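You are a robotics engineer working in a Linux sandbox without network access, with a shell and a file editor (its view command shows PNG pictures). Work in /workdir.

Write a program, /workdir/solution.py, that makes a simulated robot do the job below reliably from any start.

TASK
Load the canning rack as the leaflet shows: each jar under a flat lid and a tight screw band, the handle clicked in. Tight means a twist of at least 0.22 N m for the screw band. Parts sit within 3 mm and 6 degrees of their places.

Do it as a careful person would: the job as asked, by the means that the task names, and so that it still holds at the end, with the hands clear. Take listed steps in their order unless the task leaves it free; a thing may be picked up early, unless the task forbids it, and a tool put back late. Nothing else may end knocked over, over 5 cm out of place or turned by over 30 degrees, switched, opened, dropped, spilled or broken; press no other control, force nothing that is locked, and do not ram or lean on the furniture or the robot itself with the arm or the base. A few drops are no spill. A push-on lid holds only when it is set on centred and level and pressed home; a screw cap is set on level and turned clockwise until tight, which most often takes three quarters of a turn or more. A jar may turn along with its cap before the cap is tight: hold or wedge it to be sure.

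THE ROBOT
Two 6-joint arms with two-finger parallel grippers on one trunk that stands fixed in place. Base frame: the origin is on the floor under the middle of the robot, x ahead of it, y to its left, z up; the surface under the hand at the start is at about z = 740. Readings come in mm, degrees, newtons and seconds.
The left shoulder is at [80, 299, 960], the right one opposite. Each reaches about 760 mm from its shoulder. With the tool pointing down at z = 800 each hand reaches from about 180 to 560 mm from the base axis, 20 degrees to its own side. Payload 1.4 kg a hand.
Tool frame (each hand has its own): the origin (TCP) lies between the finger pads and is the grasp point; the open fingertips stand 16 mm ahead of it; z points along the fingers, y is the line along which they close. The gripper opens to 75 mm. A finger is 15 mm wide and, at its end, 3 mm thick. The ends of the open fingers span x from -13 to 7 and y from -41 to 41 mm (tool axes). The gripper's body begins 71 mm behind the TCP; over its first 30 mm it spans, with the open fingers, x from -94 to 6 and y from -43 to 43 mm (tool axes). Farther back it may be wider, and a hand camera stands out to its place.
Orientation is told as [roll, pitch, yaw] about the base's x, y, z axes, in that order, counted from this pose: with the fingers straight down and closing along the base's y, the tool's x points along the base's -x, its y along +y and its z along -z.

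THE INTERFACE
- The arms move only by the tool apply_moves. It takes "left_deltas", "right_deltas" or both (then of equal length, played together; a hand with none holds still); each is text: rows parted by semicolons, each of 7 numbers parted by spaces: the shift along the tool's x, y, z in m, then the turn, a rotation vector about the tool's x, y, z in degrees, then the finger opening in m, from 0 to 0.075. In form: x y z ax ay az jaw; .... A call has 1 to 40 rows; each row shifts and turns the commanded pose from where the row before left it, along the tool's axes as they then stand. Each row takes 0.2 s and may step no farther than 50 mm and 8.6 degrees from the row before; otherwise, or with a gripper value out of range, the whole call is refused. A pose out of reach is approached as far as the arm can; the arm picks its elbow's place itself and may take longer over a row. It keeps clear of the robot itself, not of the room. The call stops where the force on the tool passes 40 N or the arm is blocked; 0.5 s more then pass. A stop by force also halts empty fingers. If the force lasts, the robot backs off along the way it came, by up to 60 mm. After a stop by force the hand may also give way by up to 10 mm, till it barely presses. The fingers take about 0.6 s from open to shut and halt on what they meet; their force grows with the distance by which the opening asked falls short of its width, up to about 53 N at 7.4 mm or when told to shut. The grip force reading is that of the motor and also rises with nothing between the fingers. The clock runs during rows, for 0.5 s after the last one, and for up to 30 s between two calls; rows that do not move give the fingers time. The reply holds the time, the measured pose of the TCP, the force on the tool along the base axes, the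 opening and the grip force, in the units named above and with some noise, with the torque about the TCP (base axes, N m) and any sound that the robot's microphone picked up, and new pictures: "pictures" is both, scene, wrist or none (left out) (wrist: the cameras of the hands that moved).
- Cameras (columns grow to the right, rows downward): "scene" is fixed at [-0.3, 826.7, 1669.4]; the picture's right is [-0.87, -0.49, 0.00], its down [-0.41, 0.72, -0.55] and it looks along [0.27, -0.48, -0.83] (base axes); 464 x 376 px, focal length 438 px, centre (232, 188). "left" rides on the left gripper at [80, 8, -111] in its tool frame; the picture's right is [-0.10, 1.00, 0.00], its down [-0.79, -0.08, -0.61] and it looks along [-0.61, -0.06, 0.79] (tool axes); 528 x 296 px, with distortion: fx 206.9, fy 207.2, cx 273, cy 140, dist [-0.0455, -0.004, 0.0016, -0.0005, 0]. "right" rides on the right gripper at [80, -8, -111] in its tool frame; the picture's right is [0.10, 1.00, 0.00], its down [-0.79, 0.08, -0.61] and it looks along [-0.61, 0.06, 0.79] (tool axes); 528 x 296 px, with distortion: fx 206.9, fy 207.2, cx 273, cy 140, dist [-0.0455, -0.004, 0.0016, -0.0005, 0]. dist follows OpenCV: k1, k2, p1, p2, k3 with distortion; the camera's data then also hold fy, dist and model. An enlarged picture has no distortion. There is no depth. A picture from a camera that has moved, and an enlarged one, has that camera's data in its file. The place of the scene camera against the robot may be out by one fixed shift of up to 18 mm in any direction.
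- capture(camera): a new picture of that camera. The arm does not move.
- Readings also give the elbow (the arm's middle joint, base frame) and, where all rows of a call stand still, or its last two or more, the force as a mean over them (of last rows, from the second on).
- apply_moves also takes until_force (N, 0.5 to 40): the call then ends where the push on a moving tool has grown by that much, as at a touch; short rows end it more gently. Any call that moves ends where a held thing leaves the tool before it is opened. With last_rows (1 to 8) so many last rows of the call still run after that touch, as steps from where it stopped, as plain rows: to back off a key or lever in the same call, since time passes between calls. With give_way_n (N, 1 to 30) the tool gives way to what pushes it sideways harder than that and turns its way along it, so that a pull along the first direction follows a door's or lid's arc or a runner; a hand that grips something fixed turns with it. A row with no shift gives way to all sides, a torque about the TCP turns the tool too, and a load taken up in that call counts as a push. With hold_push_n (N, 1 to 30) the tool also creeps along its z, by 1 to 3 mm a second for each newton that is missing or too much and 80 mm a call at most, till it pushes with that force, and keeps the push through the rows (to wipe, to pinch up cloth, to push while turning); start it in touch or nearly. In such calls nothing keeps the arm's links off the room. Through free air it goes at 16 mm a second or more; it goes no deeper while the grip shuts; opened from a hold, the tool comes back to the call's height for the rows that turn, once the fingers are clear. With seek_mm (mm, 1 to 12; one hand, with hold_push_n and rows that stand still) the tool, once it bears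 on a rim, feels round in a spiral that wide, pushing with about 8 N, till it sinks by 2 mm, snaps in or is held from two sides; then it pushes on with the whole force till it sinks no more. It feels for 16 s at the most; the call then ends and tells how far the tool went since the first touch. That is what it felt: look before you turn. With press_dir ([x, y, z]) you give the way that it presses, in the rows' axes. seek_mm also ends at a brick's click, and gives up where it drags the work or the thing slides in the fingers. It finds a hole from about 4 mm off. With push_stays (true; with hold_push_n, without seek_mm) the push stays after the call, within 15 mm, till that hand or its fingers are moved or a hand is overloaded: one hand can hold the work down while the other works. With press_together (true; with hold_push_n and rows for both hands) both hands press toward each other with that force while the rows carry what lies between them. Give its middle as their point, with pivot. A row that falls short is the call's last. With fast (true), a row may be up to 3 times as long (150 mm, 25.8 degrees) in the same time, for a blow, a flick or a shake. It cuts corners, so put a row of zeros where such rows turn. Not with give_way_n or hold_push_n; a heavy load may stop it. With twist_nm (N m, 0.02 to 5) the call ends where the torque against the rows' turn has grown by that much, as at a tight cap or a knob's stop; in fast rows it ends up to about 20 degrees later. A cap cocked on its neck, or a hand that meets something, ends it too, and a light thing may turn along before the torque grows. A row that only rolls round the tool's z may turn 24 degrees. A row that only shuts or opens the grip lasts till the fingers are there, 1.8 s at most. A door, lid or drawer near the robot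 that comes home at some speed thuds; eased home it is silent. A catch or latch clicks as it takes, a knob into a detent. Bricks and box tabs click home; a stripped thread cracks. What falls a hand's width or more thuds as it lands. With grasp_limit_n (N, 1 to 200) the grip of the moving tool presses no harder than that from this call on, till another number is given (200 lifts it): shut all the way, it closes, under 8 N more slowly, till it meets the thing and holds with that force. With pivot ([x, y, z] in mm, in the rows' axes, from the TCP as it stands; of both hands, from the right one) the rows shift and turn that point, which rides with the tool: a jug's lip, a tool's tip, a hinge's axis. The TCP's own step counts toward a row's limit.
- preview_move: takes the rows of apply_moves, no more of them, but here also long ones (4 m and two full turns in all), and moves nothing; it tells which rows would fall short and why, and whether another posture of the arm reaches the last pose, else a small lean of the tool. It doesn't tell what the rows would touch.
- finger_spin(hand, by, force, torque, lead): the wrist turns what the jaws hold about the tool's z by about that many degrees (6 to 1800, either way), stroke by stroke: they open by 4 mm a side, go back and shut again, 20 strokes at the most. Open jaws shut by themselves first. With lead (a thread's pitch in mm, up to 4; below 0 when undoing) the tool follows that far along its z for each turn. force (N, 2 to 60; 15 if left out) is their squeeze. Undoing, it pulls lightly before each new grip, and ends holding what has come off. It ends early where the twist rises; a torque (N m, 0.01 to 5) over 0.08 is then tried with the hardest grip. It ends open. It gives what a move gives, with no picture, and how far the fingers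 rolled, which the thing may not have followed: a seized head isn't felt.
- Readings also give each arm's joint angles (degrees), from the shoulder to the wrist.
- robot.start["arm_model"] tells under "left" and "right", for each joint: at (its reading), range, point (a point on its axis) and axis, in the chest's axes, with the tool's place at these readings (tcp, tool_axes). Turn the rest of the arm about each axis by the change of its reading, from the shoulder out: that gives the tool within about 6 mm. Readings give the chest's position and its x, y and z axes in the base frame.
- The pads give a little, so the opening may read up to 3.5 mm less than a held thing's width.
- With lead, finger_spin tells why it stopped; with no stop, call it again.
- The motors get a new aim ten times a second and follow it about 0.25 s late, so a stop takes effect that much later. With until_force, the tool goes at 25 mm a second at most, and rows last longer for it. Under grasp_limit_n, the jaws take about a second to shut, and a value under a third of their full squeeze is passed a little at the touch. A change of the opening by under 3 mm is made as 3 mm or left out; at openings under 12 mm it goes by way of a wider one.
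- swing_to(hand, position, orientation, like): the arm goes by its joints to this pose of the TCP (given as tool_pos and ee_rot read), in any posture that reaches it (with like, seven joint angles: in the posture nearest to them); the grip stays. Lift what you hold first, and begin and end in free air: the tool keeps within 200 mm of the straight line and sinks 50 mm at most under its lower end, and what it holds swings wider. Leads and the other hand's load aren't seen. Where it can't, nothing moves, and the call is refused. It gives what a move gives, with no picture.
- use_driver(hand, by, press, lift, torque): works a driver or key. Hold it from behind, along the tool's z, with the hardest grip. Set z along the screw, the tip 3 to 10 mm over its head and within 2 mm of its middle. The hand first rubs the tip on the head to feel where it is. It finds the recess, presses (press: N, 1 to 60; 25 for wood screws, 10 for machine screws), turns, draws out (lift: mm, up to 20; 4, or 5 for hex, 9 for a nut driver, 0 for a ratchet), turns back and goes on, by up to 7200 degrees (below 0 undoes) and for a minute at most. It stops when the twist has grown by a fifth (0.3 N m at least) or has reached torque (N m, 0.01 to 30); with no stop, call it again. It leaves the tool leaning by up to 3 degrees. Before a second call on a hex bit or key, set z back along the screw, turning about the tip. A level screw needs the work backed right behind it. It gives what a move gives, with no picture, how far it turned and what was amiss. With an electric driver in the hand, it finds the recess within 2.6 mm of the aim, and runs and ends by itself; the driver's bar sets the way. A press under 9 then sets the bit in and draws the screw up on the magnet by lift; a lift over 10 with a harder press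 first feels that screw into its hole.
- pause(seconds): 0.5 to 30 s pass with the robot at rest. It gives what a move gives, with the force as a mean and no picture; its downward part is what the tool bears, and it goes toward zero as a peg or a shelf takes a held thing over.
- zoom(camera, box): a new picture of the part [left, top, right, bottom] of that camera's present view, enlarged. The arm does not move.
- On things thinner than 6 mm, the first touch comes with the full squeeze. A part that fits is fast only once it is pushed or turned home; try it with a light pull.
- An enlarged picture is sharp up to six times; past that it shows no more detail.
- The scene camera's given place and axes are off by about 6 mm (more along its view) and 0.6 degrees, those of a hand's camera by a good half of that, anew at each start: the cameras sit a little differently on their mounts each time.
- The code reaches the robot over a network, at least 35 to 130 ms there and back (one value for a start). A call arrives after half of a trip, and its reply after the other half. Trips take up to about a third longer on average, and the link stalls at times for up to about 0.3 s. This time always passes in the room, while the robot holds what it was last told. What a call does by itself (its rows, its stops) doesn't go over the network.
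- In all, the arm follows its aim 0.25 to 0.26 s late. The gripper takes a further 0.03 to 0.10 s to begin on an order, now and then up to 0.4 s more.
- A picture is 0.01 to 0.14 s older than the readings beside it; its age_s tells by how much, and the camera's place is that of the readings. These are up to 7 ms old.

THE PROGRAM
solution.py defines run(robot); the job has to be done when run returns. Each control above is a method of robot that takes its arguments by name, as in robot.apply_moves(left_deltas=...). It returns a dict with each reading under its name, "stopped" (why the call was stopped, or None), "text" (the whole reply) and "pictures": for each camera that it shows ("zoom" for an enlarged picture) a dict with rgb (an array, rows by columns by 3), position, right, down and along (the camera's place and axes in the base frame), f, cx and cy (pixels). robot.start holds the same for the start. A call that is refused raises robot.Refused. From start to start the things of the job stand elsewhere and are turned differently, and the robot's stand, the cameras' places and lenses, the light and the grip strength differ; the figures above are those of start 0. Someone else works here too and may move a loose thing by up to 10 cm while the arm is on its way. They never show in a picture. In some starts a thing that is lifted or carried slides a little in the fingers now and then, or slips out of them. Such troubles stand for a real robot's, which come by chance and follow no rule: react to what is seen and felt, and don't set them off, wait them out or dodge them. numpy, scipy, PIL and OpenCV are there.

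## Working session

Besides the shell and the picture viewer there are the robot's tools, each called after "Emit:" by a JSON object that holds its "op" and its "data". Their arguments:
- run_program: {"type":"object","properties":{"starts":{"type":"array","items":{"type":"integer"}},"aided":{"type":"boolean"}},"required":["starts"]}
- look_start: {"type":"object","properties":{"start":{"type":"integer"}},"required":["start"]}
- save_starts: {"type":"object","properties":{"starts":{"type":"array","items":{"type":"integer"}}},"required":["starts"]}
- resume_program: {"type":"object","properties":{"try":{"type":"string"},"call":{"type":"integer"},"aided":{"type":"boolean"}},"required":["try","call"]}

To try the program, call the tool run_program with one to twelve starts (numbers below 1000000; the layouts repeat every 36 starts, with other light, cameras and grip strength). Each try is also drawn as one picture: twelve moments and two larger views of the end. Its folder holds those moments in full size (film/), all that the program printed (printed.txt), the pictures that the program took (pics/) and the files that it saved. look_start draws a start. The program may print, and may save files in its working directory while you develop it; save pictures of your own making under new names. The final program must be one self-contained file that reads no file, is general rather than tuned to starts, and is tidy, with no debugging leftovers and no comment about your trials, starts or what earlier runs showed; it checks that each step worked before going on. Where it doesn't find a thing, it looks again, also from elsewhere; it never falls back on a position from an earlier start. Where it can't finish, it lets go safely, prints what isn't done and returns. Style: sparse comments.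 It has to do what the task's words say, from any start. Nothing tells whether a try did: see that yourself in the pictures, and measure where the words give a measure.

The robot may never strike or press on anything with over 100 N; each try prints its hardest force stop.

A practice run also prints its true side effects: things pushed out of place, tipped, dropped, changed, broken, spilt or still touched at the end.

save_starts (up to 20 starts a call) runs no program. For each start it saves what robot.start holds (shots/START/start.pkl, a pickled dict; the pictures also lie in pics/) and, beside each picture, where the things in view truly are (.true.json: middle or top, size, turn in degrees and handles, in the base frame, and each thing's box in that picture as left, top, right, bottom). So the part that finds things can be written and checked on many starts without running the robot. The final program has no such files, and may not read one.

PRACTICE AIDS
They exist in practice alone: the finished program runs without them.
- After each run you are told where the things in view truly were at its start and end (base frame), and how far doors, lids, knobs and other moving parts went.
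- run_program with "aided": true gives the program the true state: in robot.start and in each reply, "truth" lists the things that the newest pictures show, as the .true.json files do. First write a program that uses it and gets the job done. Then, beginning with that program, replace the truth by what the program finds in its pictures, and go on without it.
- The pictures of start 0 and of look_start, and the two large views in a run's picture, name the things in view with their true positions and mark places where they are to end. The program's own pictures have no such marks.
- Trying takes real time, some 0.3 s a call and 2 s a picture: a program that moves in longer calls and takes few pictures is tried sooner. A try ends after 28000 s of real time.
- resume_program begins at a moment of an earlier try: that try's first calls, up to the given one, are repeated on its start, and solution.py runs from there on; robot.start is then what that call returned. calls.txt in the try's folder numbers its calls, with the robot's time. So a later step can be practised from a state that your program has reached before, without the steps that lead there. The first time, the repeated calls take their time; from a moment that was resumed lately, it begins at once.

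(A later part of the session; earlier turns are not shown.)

Emit:
{"op": "run_program", "data": {"starts": [3,17,0,39], "aided": true}}

```text
start 3: the program ran to its end; ended at 14 s after 193 calls; force stops 0; side effects: none; picture: runs/028_start3/film.png
truly, at the start (base frame, mm): canning rack middle [413.0, 254.0, 759.0], turned 89.0 degrees; filled jelly jar middle [242.0, 687.0, 787.0], turned -59.0 degrees; flat jar lid middle [218.0, 30.0, 770.0], turned 180.0 degrees; filled jelly jar middle [230.0, 567.0, 787.0], turned -16.0 degrees; flat jar lid middle [218.0, -60.0, 770.0], turned 180.0 degrees; filled jelly jar middle [306.0, 448.0, 787.0], turned 4.0 degrees; flat jar lid middle [218.0, -150.0, 770.0], turned 180.0 degrees; filled jelly jar middle [458.0, 651.0, 787.0], turned 84.0 degrees; flat jar lid middle [302.0, 30.0, 770.0], turned 180.0 degrees; filled jelly jar middle [360.0, 552.0, 787.0], turned 17.0 degrees; flat jar lid middle [302.0, -60.0, 770.0], turned 180.0 degrees; filled jelly jar middle [392.0, 461.0, 787.0], turned 175.0 degrees; flat jar lid middle [302.0, -150.0, 770.0], turned 180.0 degrees; screw band middle [350.0, 27.0, 757.0], turned 80.0 degrees; screw band middle [386.0, -60.0, 757.0], turned 180.0 degrees; screw band middle [403.0, -137.0, 757.0], turned -2.0 degrees
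truly, at the end (base frame, mm): canning rack middle [413.0, 254.0, 759.0], turned 89.0 degrees; filled jelly jar middle [242.0, 687.0, 787.0], turned -59.0 degrees; flat jar lid middle [218.0, 30.0, 770.0], turned 180.0 degrees; filled jelly jar middle [230.0, 567.0, 787.0], turned -16.0 degrees; flat jar lid middle [218.0, -60.0, 770.0], turned 180.0 degrees; filled jelly jar middle [306.0, 448.0, 787.0], turned 4.0 degrees; flat jar lid middle [218.0, -150.0, 770.0], turned 180.0 degrees; filled jelly jar middle [458.0, 651.0, 787.0], turned 84.0 degrees; flat jar lid middle [302.0, 30.0, 770.0], turned 180.0 degrees; filled jelly jar middle [360.0, 552.0, 787.0], turned 17.0 degrees; flat jar lid middle [302.0, -60.0, 770.0], turned 180.0 degrees; filled jelly jar middle [392.0, 461.0, 787.0], turned 175.0 degrees; flat jar lid middle [302.0, -150.0, 770.0], turned 180.0 degrees; screw band middle [350.0, 27.0, 757.0], turned 80.0 degrees; screw band middle [386.0, -60.0, 757.0], turned 180.0 degrees; screw band middle [403.0, -137.0, 757.0], turned -2.0 degrees

start 17: the program ran to its end; ended at 22 s after 193 calls; force stops 0; side effects: none; picture: runs/028_start17/film.png
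truly, at the start (base frame, mm): canning rack middle [385.0, 292.0, 759.0], turned -79.0 degrees; filled jelly jar middle [290.0, 690.0, 787.0], turned 180.0 degrees; flat jar lid middle [244.0, 80.0, 770.0], turned 180.0 degrees; filled jelly jar middle [290.0, 600.0, 787.0], turned -130.0 degrees; flat jar lid middle [244.0, -10.0, 770.0], turned 180.0 degrees; filled jelly jar middle [298.0, 491.0, 787.0], turned 119.0 degrees; flat jar lid middle [244.0, -100.0, 770.0], turned 180.0 degrees; filled jelly jar middle [377.0, 723.0, 787.0], turned 174.0 degrees; flat jar lid middle [328.0, 80.0, 770.0], turned 180.0 degrees; filled jelly jar middle [451.0, 577.0, 787.0], turned -21.0 degrees; flat jar lid middle [328.0, -10.0, 770.0], turned 180.0 degrees; filled jelly jar middle [410.0, 486.0, 787.0], turned 73.0 degrees; flat jar lid middle [328.0, -100.0, 770.0], turned 180.0 degrees; screw band middle [403.0, 99.0, 757.0], turned -9.0 degrees; screw band middle [375.0, -95.0, 757.0], turned 129.0 degrees; screw band middle [255.0, -54.0, 757.0], turned -2.0 degrees
truly, at the end (base frame, mm): canning rack middle [385.0, 292.0, 759.0], turned -79.0 degrees; filled jelly jar middle [290.0, 690.0, 787.0], turned 180.0 degrees; flat jar lid middle [244.0, 80.0, 770.0], turned 180.0 degrees; filled jelly jar middle [290.0, 600.0, 787.0], turned -130.0 degrees; flat jar lid middle [244.0, -10.0, 770.0], turned 180.0 degrees; filled jelly jar middle [298.0, 491.0, 787.0], turned 119.0 degrees; flat jar lid middle [244.0, -100.0, 770.0], turned 180.0 degrees; filled jelly jar middle [377.0, 723.0, 787.0], turned 174.0 degrees; flat jar lid middle [328.0, 80.0, 770.0], turned 180.0 degrees; filled jelly jar middle [451.0, 577.0, 787.0], turned -21.0 degrees; flat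 jar lid middle [328.0, -10.0, 770.0], turned 180.0 degrees; filled jelly jar middle [410.0, 486.0, 787.0], turned 73.0 degrees; flat jar lid middle [328.0, -100.0, 770.0], turned 180.0 degrees; screw band middle [403.0, 99.0, 757.0], turned -9.0 degrees; screw band middle [375.0, -95.0, 757.0], turned 129.0 degrees; screw band middle [255.0, -54.0, 757.0], turned -2.0 degrees

start 0: the program ran to its end; ended at 27 s after 193 calls; force stops 0; side effects: none; picture: runs/028_start0/film.png
truly, at the start (base frame, mm): canning rack middle [404.0, 290.0, 759.0], turned -88.0 degrees; filled jelly jar middle [262.0, 701.0, 787.0], turned 49.0 degrees; flat jar lid middle [268.0, 80.0, 770.0], turned 180.0 degrees; filled jelly jar middle [273.0, 593.0, 787.0], turned -125.0 degrees; flat jar lid middle [268.0, -10.0, 770.0], turned 180.0 degrees; filled jelly jar middle [295.0, 499.0, 787.0], turned -10.0 degrees; flat jar lid middle [268.0, -100.0, 770.0], turned 180.0 degrees; filled jelly jar middle [403.0, 739.0, 787.0], turned 65.0 degrees; flat jar lid middle [352.0, 80.0, 770.0], turned 180.0 degrees; filled jelly jar middle [418.0, 625.0, 787.0], turned -91.0 degrees; flat jar lid middle [352.0, -10.0, 770.0], turned 180.0 degrees; filled jelly jar middle [380.0, 511.0, 787.0], turned 75.0 degrees; flat jar lid middle [352.0, -100.0, 770.0], turned 180.0 degrees; screw band middle [436.0, 80.0, 757.0], turned -180.0 degrees; screw band middle [357.0, 28.0, 757.0], turned 122.0 degrees; screw band middle [393.0, -95.0, 757.0], turned -131.0 degrees
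truly, at the end (base frame, mm): canning rack middle [404.0, 290.0, 759.0], turned -88.0 degrees; filled jelly jar middle [262.0, 701.0, 787.0], turned 49.0 degrees; flat jar lid middle [268.0, 80.0, 770.0], turned 180.0 degrees; filled jelly jar middle [273.0, 593.0, 787.0], turned -125.0 degrees; flat jar lid middle [268.0, -10.0, 770.0], turned 180.0 degrees; filled jelly jar middle [295.0, 499.0, 787.0], turned -10.0 degrees; flat jar lid middle [268.0, -100.0, 770.0], turned 180.0 degrees; filled jelly jar middle [403.0, 739.0, 787.0], turned 65.0 degrees; flat jar lid middle [352.0, 80.0, 770.0], turned 180.0 degrees; filled jelly jar middle [418.0, 625.0, 787.0], turned -91.0 degrees; flat jar lid middle [352.0, -10.0, 770.0], turned 180.0 degrees; filled jelly jar middle [380.0, 511.0, 787.0], turned 75.0 degrees; flat jar lid middle [352.0, -100.0, 770.0], turned 180.0 degrees; screw band middle [436.0, 80.0, 757.0], turned -180.0 degrees; screw band middle [357.0, 28.0, 757.0], turned 122.0 degrees; screw band middle [393.0, -95.0, 757.0], turned -131.0 degrees

start 39: the program ran to its end; ended at 18 s after 193 calls; force stops 0; side effects: none; picture: runs/028_start39/film.png
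truly, at the start (base frame, mm): canning rack middle [413.0, 254.0, 759.0], turned 89.0 degrees; filled jelly jar middle [242.0, 687.0, 787.0], turned -59.0 degrees; flat jar lid middle [218.0, 30.0, 770.0], turned 180.0 degrees; filled jelly jar middle [230.0, 567.0, 787.0], turned -16.0 degrees; flat jar lid middle [218.0, -60.0, 770.0], turned 180.0 degrees; filled jelly jar middle [306.0, 448.0, 787.0], turned 4.0 degrees; flat jar lid middle [218.0, -150.0, 770.0], turned 180.0 degrees; filled jelly jar middle [458.0, 651.0, 787.0], turned 84.0 degrees; flat jar lid middle [302.0, 30.0, 770.0], turned 180.0 degrees; filled jelly jar middle [360.0, 552.0, 787.0], turned 17.0 degrees; flat jar lid middle [302.0, -60.0, 770.0], turned 180.0 degrees; filled jelly jar middle [392.0, 461.0, 787.0], turned 175.0 degrees; flat jar lid middle [302.0, -150.0, 770.0], turned 180.0 degrees; screw band middle [350.0, 27.0, 757.0], turned 80.0 degrees; screw band middle [386.0, -60.0, 757.0], turned 180.0 degrees; screw band middle [403.0, -137.0, 757.0], turned -2.0 degrees
truly, at the end (base frame, mm): canning rack middle [413.0, 254.0, 759.0], turned 89.0 degrees; filled jelly jar middle [242.0, 687.0, 787.0], turned -59.0 degrees; flat jar lid middle [218.0, 30.0, 770.0], turned 180.0 degrees; filled jelly jar middle [230.0, 567.0, 787.0], turned -16.0 degrees; flat jar lid middle [218.0, -60.0, 770.0], turned 180.0 degrees; filled jelly jar middle [306.0, 448.0, 787.0], turned 4.0 degrees; flat jar lid middle [218.0, -150.0, 770.0], turned 180.0 degrees; filled jelly jar middle [458.0, 651.0, 787.0], turned 84.0 degrees; flat jar lid middle [302.0, 30.0, 770.0], turned 180.0 degrees; filled jelly jar middle [360.0, 552.0, 787.0], turned 17.0 degrees; flat jar lid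 middle [302.0, -60.0, 770.0], turned 180.0 degrees; filled jelly jar middle [392.0, 461.0, 787.0], turned 175.0 degrees; flat jar lid middle [302.0, -150.0, 770.0], turned 180.0 degrees; screw band middle [350.0, 27.0, 757.0], turned 80.0 degrees; screw band middle [386.0, -60.0, 757.0], turned 180.0 degrees; screw band middle [403.0, -137.0, 757.0], turned -2.0 degrees
```

```bash
cd /workdir/dev; ls; wc -l m_*.py; cat d_prev.py; ls ../runs | tail -8
```

```text
D16.pkl
D21.pkl
M16.pkl
M17.pkl
S18.pkl
a1.py
a2.py
a3.py
a4.py
a5.py
a6.py
a7.py
a8.py
a9.py
b1.py
b10.py
b2.py
b3.py
b4.py
b5.py
b6.py
b7.py
b8.py
b9.py
bias.py
c1.py
c2.py
c3.py
c4.py
c5.py
c6.py
c7.py
c8.py
c9.py
cal.pkl
cal0.py
cam0.py
cmd.py
cmdat.py
d1.py
d2.py
d3.py
d4.py
d_prev.py
data.py
drift.py
e1.py
e10.py
e11.py
e2.py
e3.py
e4.py
e5.py
e6.py
e7.py
e8.py
e9.py
ed.py
exp1.py
exp10.py
exp11.py
exp2.py
exp3.py
exp4.py
exp5.py
exp6.py
exp7.py
exp8.py
exp9.py
f1.py
f2.py
f3.py
f4.py
flag.py
g1.py
g2.py
g3.py
g4.py
g5.py
g6.py
g7.py
g8.py
geo.py
kin.py
kin0.py
kn.py
kn2.py
lo.py
logwrap.py
m_arm.py
m_cal.py
m_core.py
m_dev.py
m_geo.py
m_job.py
m_vis.py
m_work.py
mk.sh
mock.py
old
ov.py
ov2.py
pl.py
pnp0.py
rel.py
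res.py
rows.pkl
rs.py
s1.png
s2.png
sheet.png
sheet.py
so.py
so2.py
sq.py
st.py
t1.py
t2.py
t3.py
t4.py
t_far.py
t_off.py
tools.py
tr.py
x1.py
x2.py
x3.py
   306 m_arm.py
    38 m_cal.py
   416 m_core.py
    65 m_dev.py
   136 m_geo.py
   276 m_job.py
   433 m_vis.py
   783 m_work.py
  2453 total


def run(robot):
    import re
    out=open('prev.txt','w',buffering=1)
    job=Job(robot); arm=job.left; arm.resync()
    arm.follow(arm.line(arm.pose(),(np.array([330.,60,960]),tool(-45,5))),2); arm.anchor()
    p0,a0=arm.command
    def ask(poses):
        p,a=p0,a0; rows=[]
        for g,b in poses:
            rows.append(' '.join('%.6f'%v for v in (*(a.T@(g-p)/1000),*rotvec(a.T@b),0.065))); p,a=g,b
        try: return robot.preview_move(left_deltas=';'.join(rows))['text']
        except robot.Refused as e: return 'REFUSED '+str(e)
    for y,z in ((30,786),(-100,786),(180,835)):
        for tilt in (-40,-25,-10,0,10,25,40):
            for yaw in (-135,-120,-105,-90,-75,-60,-45,-20,0):
                a=tool(yaw,tilt)
                t=ask([(np.array([330.,y,z]),a),(np.array([130.,y,z]),a)])
                out.write(f'{y} {z} {tilt} {yaw} | '+t.replace('\n',' | ')[:420]+'\n')
027_start4
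027_start7
027_start8
027_start9
028_start0
028_start17
028_start3
028_start39
```

```bash
cd /workdir/dev; cat m_geo.py; cat m_arm.py
```

```text
import copy
import itertools
from dataclasses import dataclass, field

import cv2
import numpy as np
from scipy import ndimage
from scipy.optimize import least_squares
from scipy.spatial.transform import Rotation

TABLE, BOARD = 740.0, 750.0
PLATE = TABLE + 7.0
SIDE = {"left": 1, "right": -1}
DOWN = np.diag([-1.0, 1.0, -1.0])
UP = np.array([0.0, 0.0, 1.0])
Q_LOW = np.array([-148.0, -88, 2, -88, 2, -118])
Q_HIGH = np.array([173.0, 118, 175, 88, 178, 118])


# ---------------------------------------------------------------- geometry

def rx(deg):
    c, s = np.cos(np.radians(deg)), np.sin(np.radians(deg))
    return np.array([[1, 0, 0], [0, c, -s], [0, s, c]])


def ry(deg):
    c, s = np.cos(np.radians(deg)), np.sin(np.radians(deg))
    return np.array([[c, 0, s], [0, 1, 0], [-s, 0, c]])


def rz(deg):
    c, s = np.cos(np.radians(deg)), np.sin(np.radians(deg))
    return np.array([[c, -s, 0], [s, c, 0], [0, 0, 1]])


def rot(vector):
    return cv2.Rodrigues(np.radians(np.asarray(vector, float)))[0]


def rotvec(matrix):
    return Rotation.from_matrix(matrix).as_rotvec(degrees=True)


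def polar(radius, deg, z=0.0):
    return np.array([radius * np.cos(np.radians(deg)), radius * np.sin(np.radians(deg)), z])


def bearing(v):
    return float(np.degrees(np.arctan2(v[1], v[0])))


def wrap(deg, period=360.0):
    return (deg + period / 2) % period - period / 2


def flat(v):
    return np.hypot(np.asarray(v)[..., 0], np.asarray(v)[..., 1])


def lean_of(axis):
    return float(np.degrees(np.arccos(np.clip(axis[2], -1, 1))))


def levelling(axis):
    """The least turn that sets an axis upright."""
    return rot(np.cross(axis, UP) * lean_of(axis) / (flat(axis) + 1e-9))


def circle(radius, z=0.0, step=30.0):
    a = np.radians(np.arange(0, 360, step))
    return np.c_[radius * np.cos(a), radius * np.sin(a), np.full(len(a), z)]


def at_height(p, z):
    return np.array([p[0], p[1], z], float)


def tool(yaw, tilt):
    """Tool axes with a level closing line, the fingers leaning forward by tilt."""
    return rz(yaw) @ ry(-tilt) @ DOWN


def chain(side, q):
    """Joint origins, joint axes, link mass centres and the tool pose."""
    r1 = rz(-side * q[0])
    r2 = r1 @ ry(q[1])
    r3 = r2 @ ry(q[2] - 90)
    r4 = r3 @ ry(q[3] - 90)
    r5 = r4 @ rx(side * (q[4] - 90))
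    r6 = r5 @ rz(side * q[5]) @ DOWN
    base = np.array([60.0, 300.0 * side, 960.0])
    shoulder = base + 20 * r1[:, 0]
    elbow = shoulder + 264 * r2[:, 2]
    wrist = elbow + r3 @ [245, 0, 60]
    hand = wrist - 74 * r4[:, 2]
    origins = np.array([base, shoulder, elbow, wrist, hand, hand])
    axes = np.array([-side * UP, r1[:, 1], r1[:, 1], r1[:, 1], side * r4[:, 0], side * r5[:, 2]])
    centres = np.array([base, shoulder + 130 * r2[:, 2], elbow + r3 @ [120, 0, 55],
                        wrist - 55 * r4[:, 2], hand, hand + r6 @ [15, 0, 80]])
    return origins, axes, centres, hand + r6 @ [44, 0, 166.33], r6


def forward(side, q):
    return chain(side, q)[3:]


def inverse(side, p, axes):
    w = p - axes @ [44, 0, 166.33] - [60, 300 * side, 960]
    turn = bearing(w)
    m = rz(-turn) @ axes @ DOWN
    pitch = np.arctan2(m[0, 2], m[2, 2])
    u, v = flat(w) - 20 + 74 * np.sin(pitch), w[2] + 74 * np.cos(pitch)
    upper, fore = 264.0, np.hypot(245, 60)
    bend = np.arccos(np.clip((u * u + v * v - upper ** 2 - fore ** 2) / (2 * upper * fore), -1, 1))
    q2 = np.arctan2(u, v) - np.arctan2(fore * np.sin(bend), upper + fore * np.cos(bend))
    q3 = bend + np.arctan2(60, 245)
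    return np.degrees([-side * np.radians(turn), q2, q3, pitch - q2 - q3 + np.pi,
                       np.pi / 2 - side * np.arcsin(np.clip(m[1, 2], -1, 1)),
                       side * np.arctan2(m[1, 0], m[1, 1])])


def wrench_torques(side, q, force, moment=(0, 0, 0)):
    """Joint torques (N m) that balance a push and a twist exerted by the tool."""
    origins, axes, _, p, _ = chain(side, q)
    return (np.cross(axes, p - origins) @ force) / 1000 + axes @ moment


def weight_torques(side, q):
    origins, axes, centres, _, _ = chain(side, q)
    mass = np.array([0, 1.47, 0.98, 0.47, 0.4, 0.6])
    moments = np.cumsum((mass[:, None] * centres)[::-1], 0)[::-1]
    lever = moments - np.cumsum(mass[::-1])[::-1, None] * origins
    return (axes[:, 0] * lever[:, 1] - axes[:, 1] * lever[:, 0]) * 9.81e-3


# ---------------------------------------------------------------- the arms

class Failed(Exception):
    """A step did not work."""


FINGER_EDGE = np.array([[-26.7, 37.5, -11], [-6.4, 37.5, 15], [5, 37.5, 15.5], [6, 40, 15], [6, 42.7, 0], [6, 44.8, -12]])
# Outer points of a finger, y counted from its pad; and of the gripper's body and wrist
FINGER = np.array([[6, 3, 15.5], [-6, 3, 15.5], [6, 5, 0], [-18, 4, 0], [6, 9, -16], [-33, 6, -18],
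                   [6, 16, -36], [-50, 10, -38], [6, 22, -58], [-25, 22, -58], [-70, 14, -60]])
BODY = np.array([[x, y, -71] for x in (6, -27, -60, -94) for y in (-45, -15, 15, 45)]
                + [[x, y, -130] for x in (-9, -79) for y in (-35, 35)])


class Arm:
    """One arm: a model of where it truly is, and moves that allow for its soft, sticky joints."""

    STIFFNESS = np.radians([80.0, 80, 80, 10, 10, 10])
    # degrees by which a joint trails its command: unloaded, and per N m as it sinks and as it lifts
    FRICTION = np.array([[0.3, 0.25, 0.3, 0.6, 0.5, 0.45], [0, 0.075, 0.09, 0.3, 0.3, 0], [0, 0.135, 0.15, 0.35, 0.3, 0]])
    BREAKAWAY = np.array([0.15, 0.4, 0.3, 0.05, 0.22, 0.2])
    PLAY = np.array([0.25, 0.8, 0.8, 0.07, 0.05, 0.05])
    # joint offsets, flex, play, shift of the tool, turn of the camera, shift and lean of the whole
    PRIOR = np.r_[np.zeros(6), -0.04, -0.05, -0.05, -0.58, -0.66, -0.2, -0.125, 0, 0, 0, -0.02, -0.05, np.zeros(11)]
    SPREAD = np.r_[1, 1.5, 1.5, 3, 3, 3, 0.01, 0.04, 0.04, 0.2, 0.2, 0.01, 0.035, 0.01, 0.01, 0.02, 0.02, 0.03,
                   1, 1, 1, 0.35, 0.35, 0.35, 20, 20, 20, 0.5, 0.7]

    def __init__(self, robot, hand):
        self.robot, self.hand, self.side = robot, hand, SIDE[hand]
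        self.base = np.array([60.0, 300.0 * self.side, 960.0])
        self.model = self.PRIOR.copy()
        self.load, self.held, self.snapped = 0.0, np.zeros((0, 3)), False
        self.take(robot.start)
        self.command, self.jaw = self.read, min(self.width, 75.0)
        picture = robot.start["pictures"][hand]
        self.mount = self.read[1].T @ (np.array(picture["position"]) - self.read[0])
        self.mount_axes = self.read[1].T @ np.array([picture[k] for k in ("right", "down", "along")]).T
        self.lens = View(picture, self.mount, self.mount_axes)

    def take(self, reply):
        self.reply = reply
        angles = Rotation.from_euler("xyz", reply[self.hand + "_ee_rot"], degrees=True)
        self.read = np.array(reply[self.hand + "_tool_pos"], float), angles.as_matrix() @ DOWN
        self.q, self.width = inverse(self.side, *self.read), reply[self.hand + "_grip_width"]
        self.snapped |= any(sound in reply.get("text", "") for sound in ("snap", "click"))

    def lead(self):
        return inverse(self.side, *self.command) - self.q

    def state(self):
        """The joints' readings and the motors' torques."""
        return self.q, weight_torques(self.side, self.q) + self.STIFFNESS * self.lead()

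    def slack(self, torques, model):
        """By how much the joints truly stand off their readings."""
        return model[:6] + model[6:12] * torques + model[12:18] * np.tanh(torques / self.PLAY)

    def pose(self, state=None, model=None):
        q, torques = state or self.state()
        m = self.model if model is None else model
        p, axes = forward(self.side, q + self.slack(torques, m))
        lean = rx(m[27]) @ ry(m[28])
        return self.base + m[24:27] + lean @ (p + axes @ m[18:21] - self.base), lean @ axes

    def point(self, offset):
        p, axes = self.pose()
        return p + axes @ offset

    def camera(self, state=None, model=None):
        m = self.model if model is None else model
        p, axes = self.pose(state, m)
        # the mount is known against the fingertips, so the camera's own turn goes about them
        turn, tips = rot(m[21:24]), np.array([0, 0, 12.0])
        return p + axes @ (tips + turn @ (self.mount - tips)), axes @ turn @ self.mount_axes

    def joints(self, p, axes):
        """The true joint angles that give the tool this pose."""
        m = self.model
        lean = (rx(m[27]) @ ry(m[28])).T
        return inverse(self.side, self.base + lean @ (p - axes @ m[18:21] - self.base - m[24:27]), lean @ axes)

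    def reaches(self, p, axes, margin=3.0):
        """Whether the joints allow a pose, and the hand keeps clear of the robot there."""
        q = self.joints(p, axes) - self.model[:6]
        within = (q > Q_LOW + margin).all() and (q < Q_HIGH - margin).all() and 35 + 2.5 * margin < q[2] < 153 - 2.5 * margin
        nearest = 172 + margin + np.clip(185 * axes[:, 2] @ polar(1, self.heading(p)), -25, 100)
        return bool(within and self.distance(p) > nearest and (p[0] > 215 + margin or self.side * p[1] > 380))

    def heading(self, p):
        return bearing(p - self.base)

    def distance(self, p):
        return float(flat(p[:2] - self.base[:2]))

    def drawn_in(self, p, axes, limit=1000.0):
        """The position, moved toward or away from the arm's base till it is in reach."""
        radius, heading = min(self.distance(p), limit), self.heading(p)
        radii = sorted(radius + np.arange(-300, 150, 5.0), key=lambda r: abs(r - radius))
        places = (at_height(self.base, p[2]) + polar(r, heading) for r in radii if r > 100)
        return next((place for place in places if self.reaches(place, axes)), p)

    def shape(self, opening):
        """Points on the fingers, and on the body and camera, in the tool's axes."""
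        finger = FINGER + [0, opening / 2, 0]
        camera = self.mount + np.array(list(itertools.product((-21, 0, 21), (-21, 21), (-25, 0)))) @ self.mount_axes.T
        return np.r_[finger, finger * [1, -1, 1]], np.r_[BODY, camera]

    def picture(self, box=None):
        if box is None:
            return self.robot.capture(camera=self.hand)["pictures"][self.hand]
        return self.robot.zoom(camera=self.hand, box=[int(v) for v in box])["pictures"]["zoom"]

    def look(self, *clouds):
        """A view without the hand's own parts; enlarged round some points if there are any."""
        box = None
        if clouds:
            pixels = self.lens.placed(*self.camera()).project(np.concatenate(clouds))
            size = np.array(self.lens.rgb.shape[1::-1])
            low, high = np.clip(pixels.min(0), 0, size - 30), np.clip(pixels.max(0), 30, size)
            box = [*low, *np.maximum(high, low + 30)]
        return self.blinded(View(self.picture(box), *self.camera()))

    def blinded(self, view):
        p, axes = self.pose()
        pad = np.array([[6, -1, 17], [-8, -1, 17], [-72, -1, -62], [6, -1, -20]])
        finger = np.r_[pad, FINGER + [0.5, 1.5, 0.5]] + [0, self.width / 2, 0]
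        parts = [finger[finger[:, 2] > -17], finger[finger[:, 2] < -15]]
        parts += [part * [1, -1, 1] for part in parts] + [np.r_[BODY, [[6, 66, -55], [6, -66, -55]]]]
        return view.without(*(p + part @ axes.T for part in parts))

    def find_fingers(self):
        """Measures where the camera sits against the open fingers."""
        view = View(self.picture([175, 85, 375, 175]), self.mount, self.mount_axes)
        points, tangents = along_line(FINGER_EDGE, 6)
        edges = np.r_[points, points * [1, -1, 1]], np.r_[tangents, tangents * [-1, 1, -1]]
        shifts = lattice(1.2, 12, 12, 12)
        shift = shifts[contrast(view, edges, shifts, np.eye(3), [-1, 0, 0], 0.6).argmax()]
        shift, _, share = fit_edges(view, edges, shift, np.eye(3), [5, 5, 5, 0.01, 0.01], (1, 0, 0))
        if share > 0.7:
            self.mount = self.mount - shift
        return share > 0.7

    def sighting(self, view, rack, ids, pixels):
        """Holes seen, weighted so that no view counts for more than the arm's model can be trusted."""
        holes = rack_holes(rack)[ids]
        nudged = [view.placed(view.p + v[:3], rot(v[3:]) @ view.axes).project(holes) - view.project(holes)
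                  for v in np.diag([0.4, 0.4, 0.4, 0.08, 0.08, 0.08])]
        slopes = np.reshape(nudged, (6, -1))
        noise = 0.25 + 0.15 * view.scale(holes.mean(0))
        weights = np.linalg.inv(np.linalg.cholesky(slopes.T @ slopes + noise ** 2 * np.eye(2 * len(ids))))
        return view, self.state(), ids, pixels, weights

    def calibrate(self, sightings, rack, rack_known):
        """Fits the model, and the rack's pose unless it is known, to holes seen from several postures."""
        q = inverse(self.side, self.base + [330, 0, -100], DOWN)
        nominal = q, weight_torques(self.side, q)

        def misfit(x):
            model = self.PRIOR + x[:-3] * self.SPREAD
            holes = rack_holes(rack + x[-3:])
            out = [weights @ (view.placed(*self.camera(state, model)).project(holes[ids]) - pixels).ravel()
                   for view, state, ids, pixels, weights in sightings]
            anchor = x[-3:] / 0.3 if rack_known else (self.pose(nominal, model)[0] - forward(self.side, q)[0]) / 6
            return np.r_[np.concatenate(out), x[:-3], anchor]

        fit = least_squares(misfit, np.r_[(self.model - self.PRIOR) / self.SPREAD, 0, 0, 0], method="lm")
        self.model = self.PRIOR + fit.x[:-3] * self.SPREAD
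        return rack + fit.x[-3:], np.sqrt(np.mean(fit.fun ** 2))

    def send(self, aims, wait=3):
        """Plays joint aims as rows of tool steps, then stands still for some rows."""
        p, axes = self.command
        rows = []
        for aim in aims:
            goal, goal_axes = forward(self.side, np.clip(aim, Q_LOW + 0.3, Q_HIGH - 0.3))
            turn = rotvec(axes.T @ goal_axes)
            n = int(max(np.linalg.norm(goal - p) / 49, np.linalg.norm(turn) / 8.5)) + 1
            shift = (goal - p) / n
            for _ in range(n):
                p = p + shift
                rows.append((np.r_[axes.T @ shift / 1000, turn / n], p, axes @ rot(turn / n)))
                axes = rows[-1][2]
        rows += [(np.zeros(6), p, axes)] * wait
        for k in range(0, len(rows), 40):
            part = rows[k:k + 40]
            text = ";".join(" ".join(f"{v:.6f}" for v in (*r[0], self.jaw / 1000)) for r in part)
            reply = self.robot.apply_moves(**{self.hand + "_deltas": text}, pictures="none")
            self.take(reply)
            self.command = part[-1][1:]
            if reply["stopped"] or "out of reach" in reply["text"]:
                self.resync()
                if reply["stopped"] or k + 40 < len(rows):
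                    raise Failed(f"the {self.hand} arm stopped: {reply['stopped'] or 'out of reach'}")

    def anchor(self):
        """Sets the commanded pose outright, as rows near the arm's limits can shift it unannounced."""
        p, axes = self.command
        angles = Rotation.from_matrix(axes @ DOWN).as_euler("xyz", degrees=True)
        try:
            self.take(self.robot.swing_to(hand=self.hand, position=p.tolist(), orientation=angles.tolist(),
                                          like=self.reply[self.hand + "_joint angles"]))
        except self.robot.Refused:
            pass

    def resync(self):
        """Commands the pose that the arm has, after a move that was cut short."""
        self.command = forward(self.side, self.q + self.sag(self.q))
        self.anchor()

    def sag(self, q, force=(0, 0, 0), moment=(0, 0, 0)):
        return wrench_torques(self.side, q, self.load * UP + force, moment) / self.STIFFNESS

    def drag(self, q, way):
        weight = weight_torques(self.side, q)
        return way * (self.FRICTION[0] + np.abs(weight) * np.where(way * weight > 0, self.FRICTION[2], self.FRICTION[1]))

    def follow(self, poses, wait=3, force=(0, 0, 0), moment=(0, 0, 0)):
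        """Goes through true poses while pushing and twisting as told."""
        last = self.q + self.slack(self.state()[1], self.model)
        way, aims = np.clip((self.lead() - self.sag(self.q)) / self.drag(self.q, 1), -1, 1), []
        for p, axes in poses:
            true = self.joints(p, axes)
            q = true - self.model[:6]
            way = np.clip(way + (true - last) / 0.15, -1, 1)
            lead = self.drag(q, way) + self.sag(q, force, moment)
            aims.append(true - self.slack(weight_torques(self.side, q) + self.STIFFNESS * lead, self.model) + lead)
            last = true
        self.send(aims, wait)

    def line(self, start, end, step=30.0, turn=7.0):
        """Poses from start to end, on a way that curves round the arm's base."""
        ends = []
        for p, axes in (start, end):
            angles = Rotation.from_matrix(rz(-self.heading(p)) @ axes @ DOWN).as_euler("ZYX", degrees=True)
            ends.append(np.r_[self.distance(p), self.heading(p), p[2], angles])
        change = ends[1] - ends[0]
        n = int(max(np.linalg.norm(end[0] - start[0]) / step, np.linalg.norm(change[3:] + [change[1], 0, 0]) / turn)) + 1
        return [(at_height(self.base, z) + polar(r, heading), rz(heading + yaw) @ ry(pitch) @ rx(roll) @ DOWN)
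                for r, heading, z, yaw, pitch, roll in np.linspace(*ends, n + 1)[1:]]

    def move(self, p, axes=None, step=30.0, wait=3, force=(0, 0, 0)):
        here = self.pose()
        self.follow(self.line(here, (p, here[1] if axes is None else axes), step), wait, force)

    def rise(self, height, step=15.0, wait=0):
        p, axes = self.pose()
        self.move(self.drawn_in(p + height * UP, axes), step=step, wait=wait)

    def slopes(self, offset):
        """How far a point that rides with the tool goes for a degree of each joint."""
        origins, axes = chain(self.side, self.q)[:2]
        return np.radians(np.cross(axes, self.read[0] + self.read[1] @ offset - origins)).T

    def trim(self, target, offset, within, level, tries=5):
        """Nudges a riding point to the target with short pulses, which beat the joints' sticking."""
        extra = np.zeros((2, 6))
        for count in range(tries + 1):
            slopes, step, error = self.slopes(offset), np.zeros(6), target - self.point(offset)
            step[[1, 3, 4]] = np.clip(np.linalg.solve(slopes[:, [1, 3, 4]], error), -2.5, 2.5)
            sizes = np.abs(step) * np.linalg.norm(slopes, axis=0)
            if flat(sizes[3:5]) < within and sizes[1] < level or count == tries:
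                return count < tries
            step[sizes < [0, level, 0, 0.55 * within, 0.55 * within, 0]] = 0
            way, start, sag = np.sign(step), self.q, self.sag(self.q)
            sense = (way > 0).astype(int), np.arange(6)
            pulse = self.drag(start, way) + way * (self.BREAKAWAY + extra[sense]) + step / [1, 1, 1, 0.72, 0.65, 1]
            self.send([start + sag + pulse] * 2 + [start + sag + 0.8 * step], 0)
            extra[sense] = np.clip(extra[sense] + 0.6 * way * (step - self.q + start), -0.4, 0.8)

    def settle(self, target, offset, axes, within=1.0, level=2.5, step=12.0):
        """Takes a point that rides with the tool to the target, as closely as asked."""
        for _ in range(2):
            self.move(target - axes @ offset, axes, step, 2)
            if np.linalg.norm(target - self.point(offset)) < 8:
                break
        return self.trim(target, offset, within, level)

    def arc(self, offset):
        """The way of a riding point, for each millimetre of height, when the shoulder alone turns."""
        slope = self.slopes(offset)[:, 1]
        return slope / slope[2]

    def lower(self, offset, z, press):
        """Sinks by the shoulder alone, so that the other joints stay stuck where they were trimmed."""
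        step = np.zeros(6)
        step[1] = max(self.point(offset)[2] - z, 1.0) / -self.slopes(offset)[2, 1]
        start = self.q + self.drag(self.q, np.sign(step))
        self.send([start + t * step + self.sag(self.q, -t * press * UP) for t in (0.4, 0.7, 1.0)], 1)

    def land(self, target, offset, axes, height, within, press):
        """Sets a riding point down on the target from some height; gives how far off it has come to rest."""
        self.move(target + height * UP - axes @ offset, axes, 15.0, 2)
        self.trim(target + height * self.arc(offset), offset, within, 0.45 * height, 6)
        self.lower(offset, target[2] - 1, press)
        return self.point(offset) - target

    def wiggle(self, swing, press):
        """Stirs with the wrist while pressing down."""
        start = self.q + self.sag(self.q, -press * UP) + [0, 1, 0, 0, 0, 0]
        self.send([start + swing * np.array([0, 0, 0, a, b, 0]) for a, b in ((1, 0), (0, 1), (-1, 0), (0, -1), (0, 0))], 0)

    def grip(self, opening):
        self.jaw = opening
        self.send([], 1)
```

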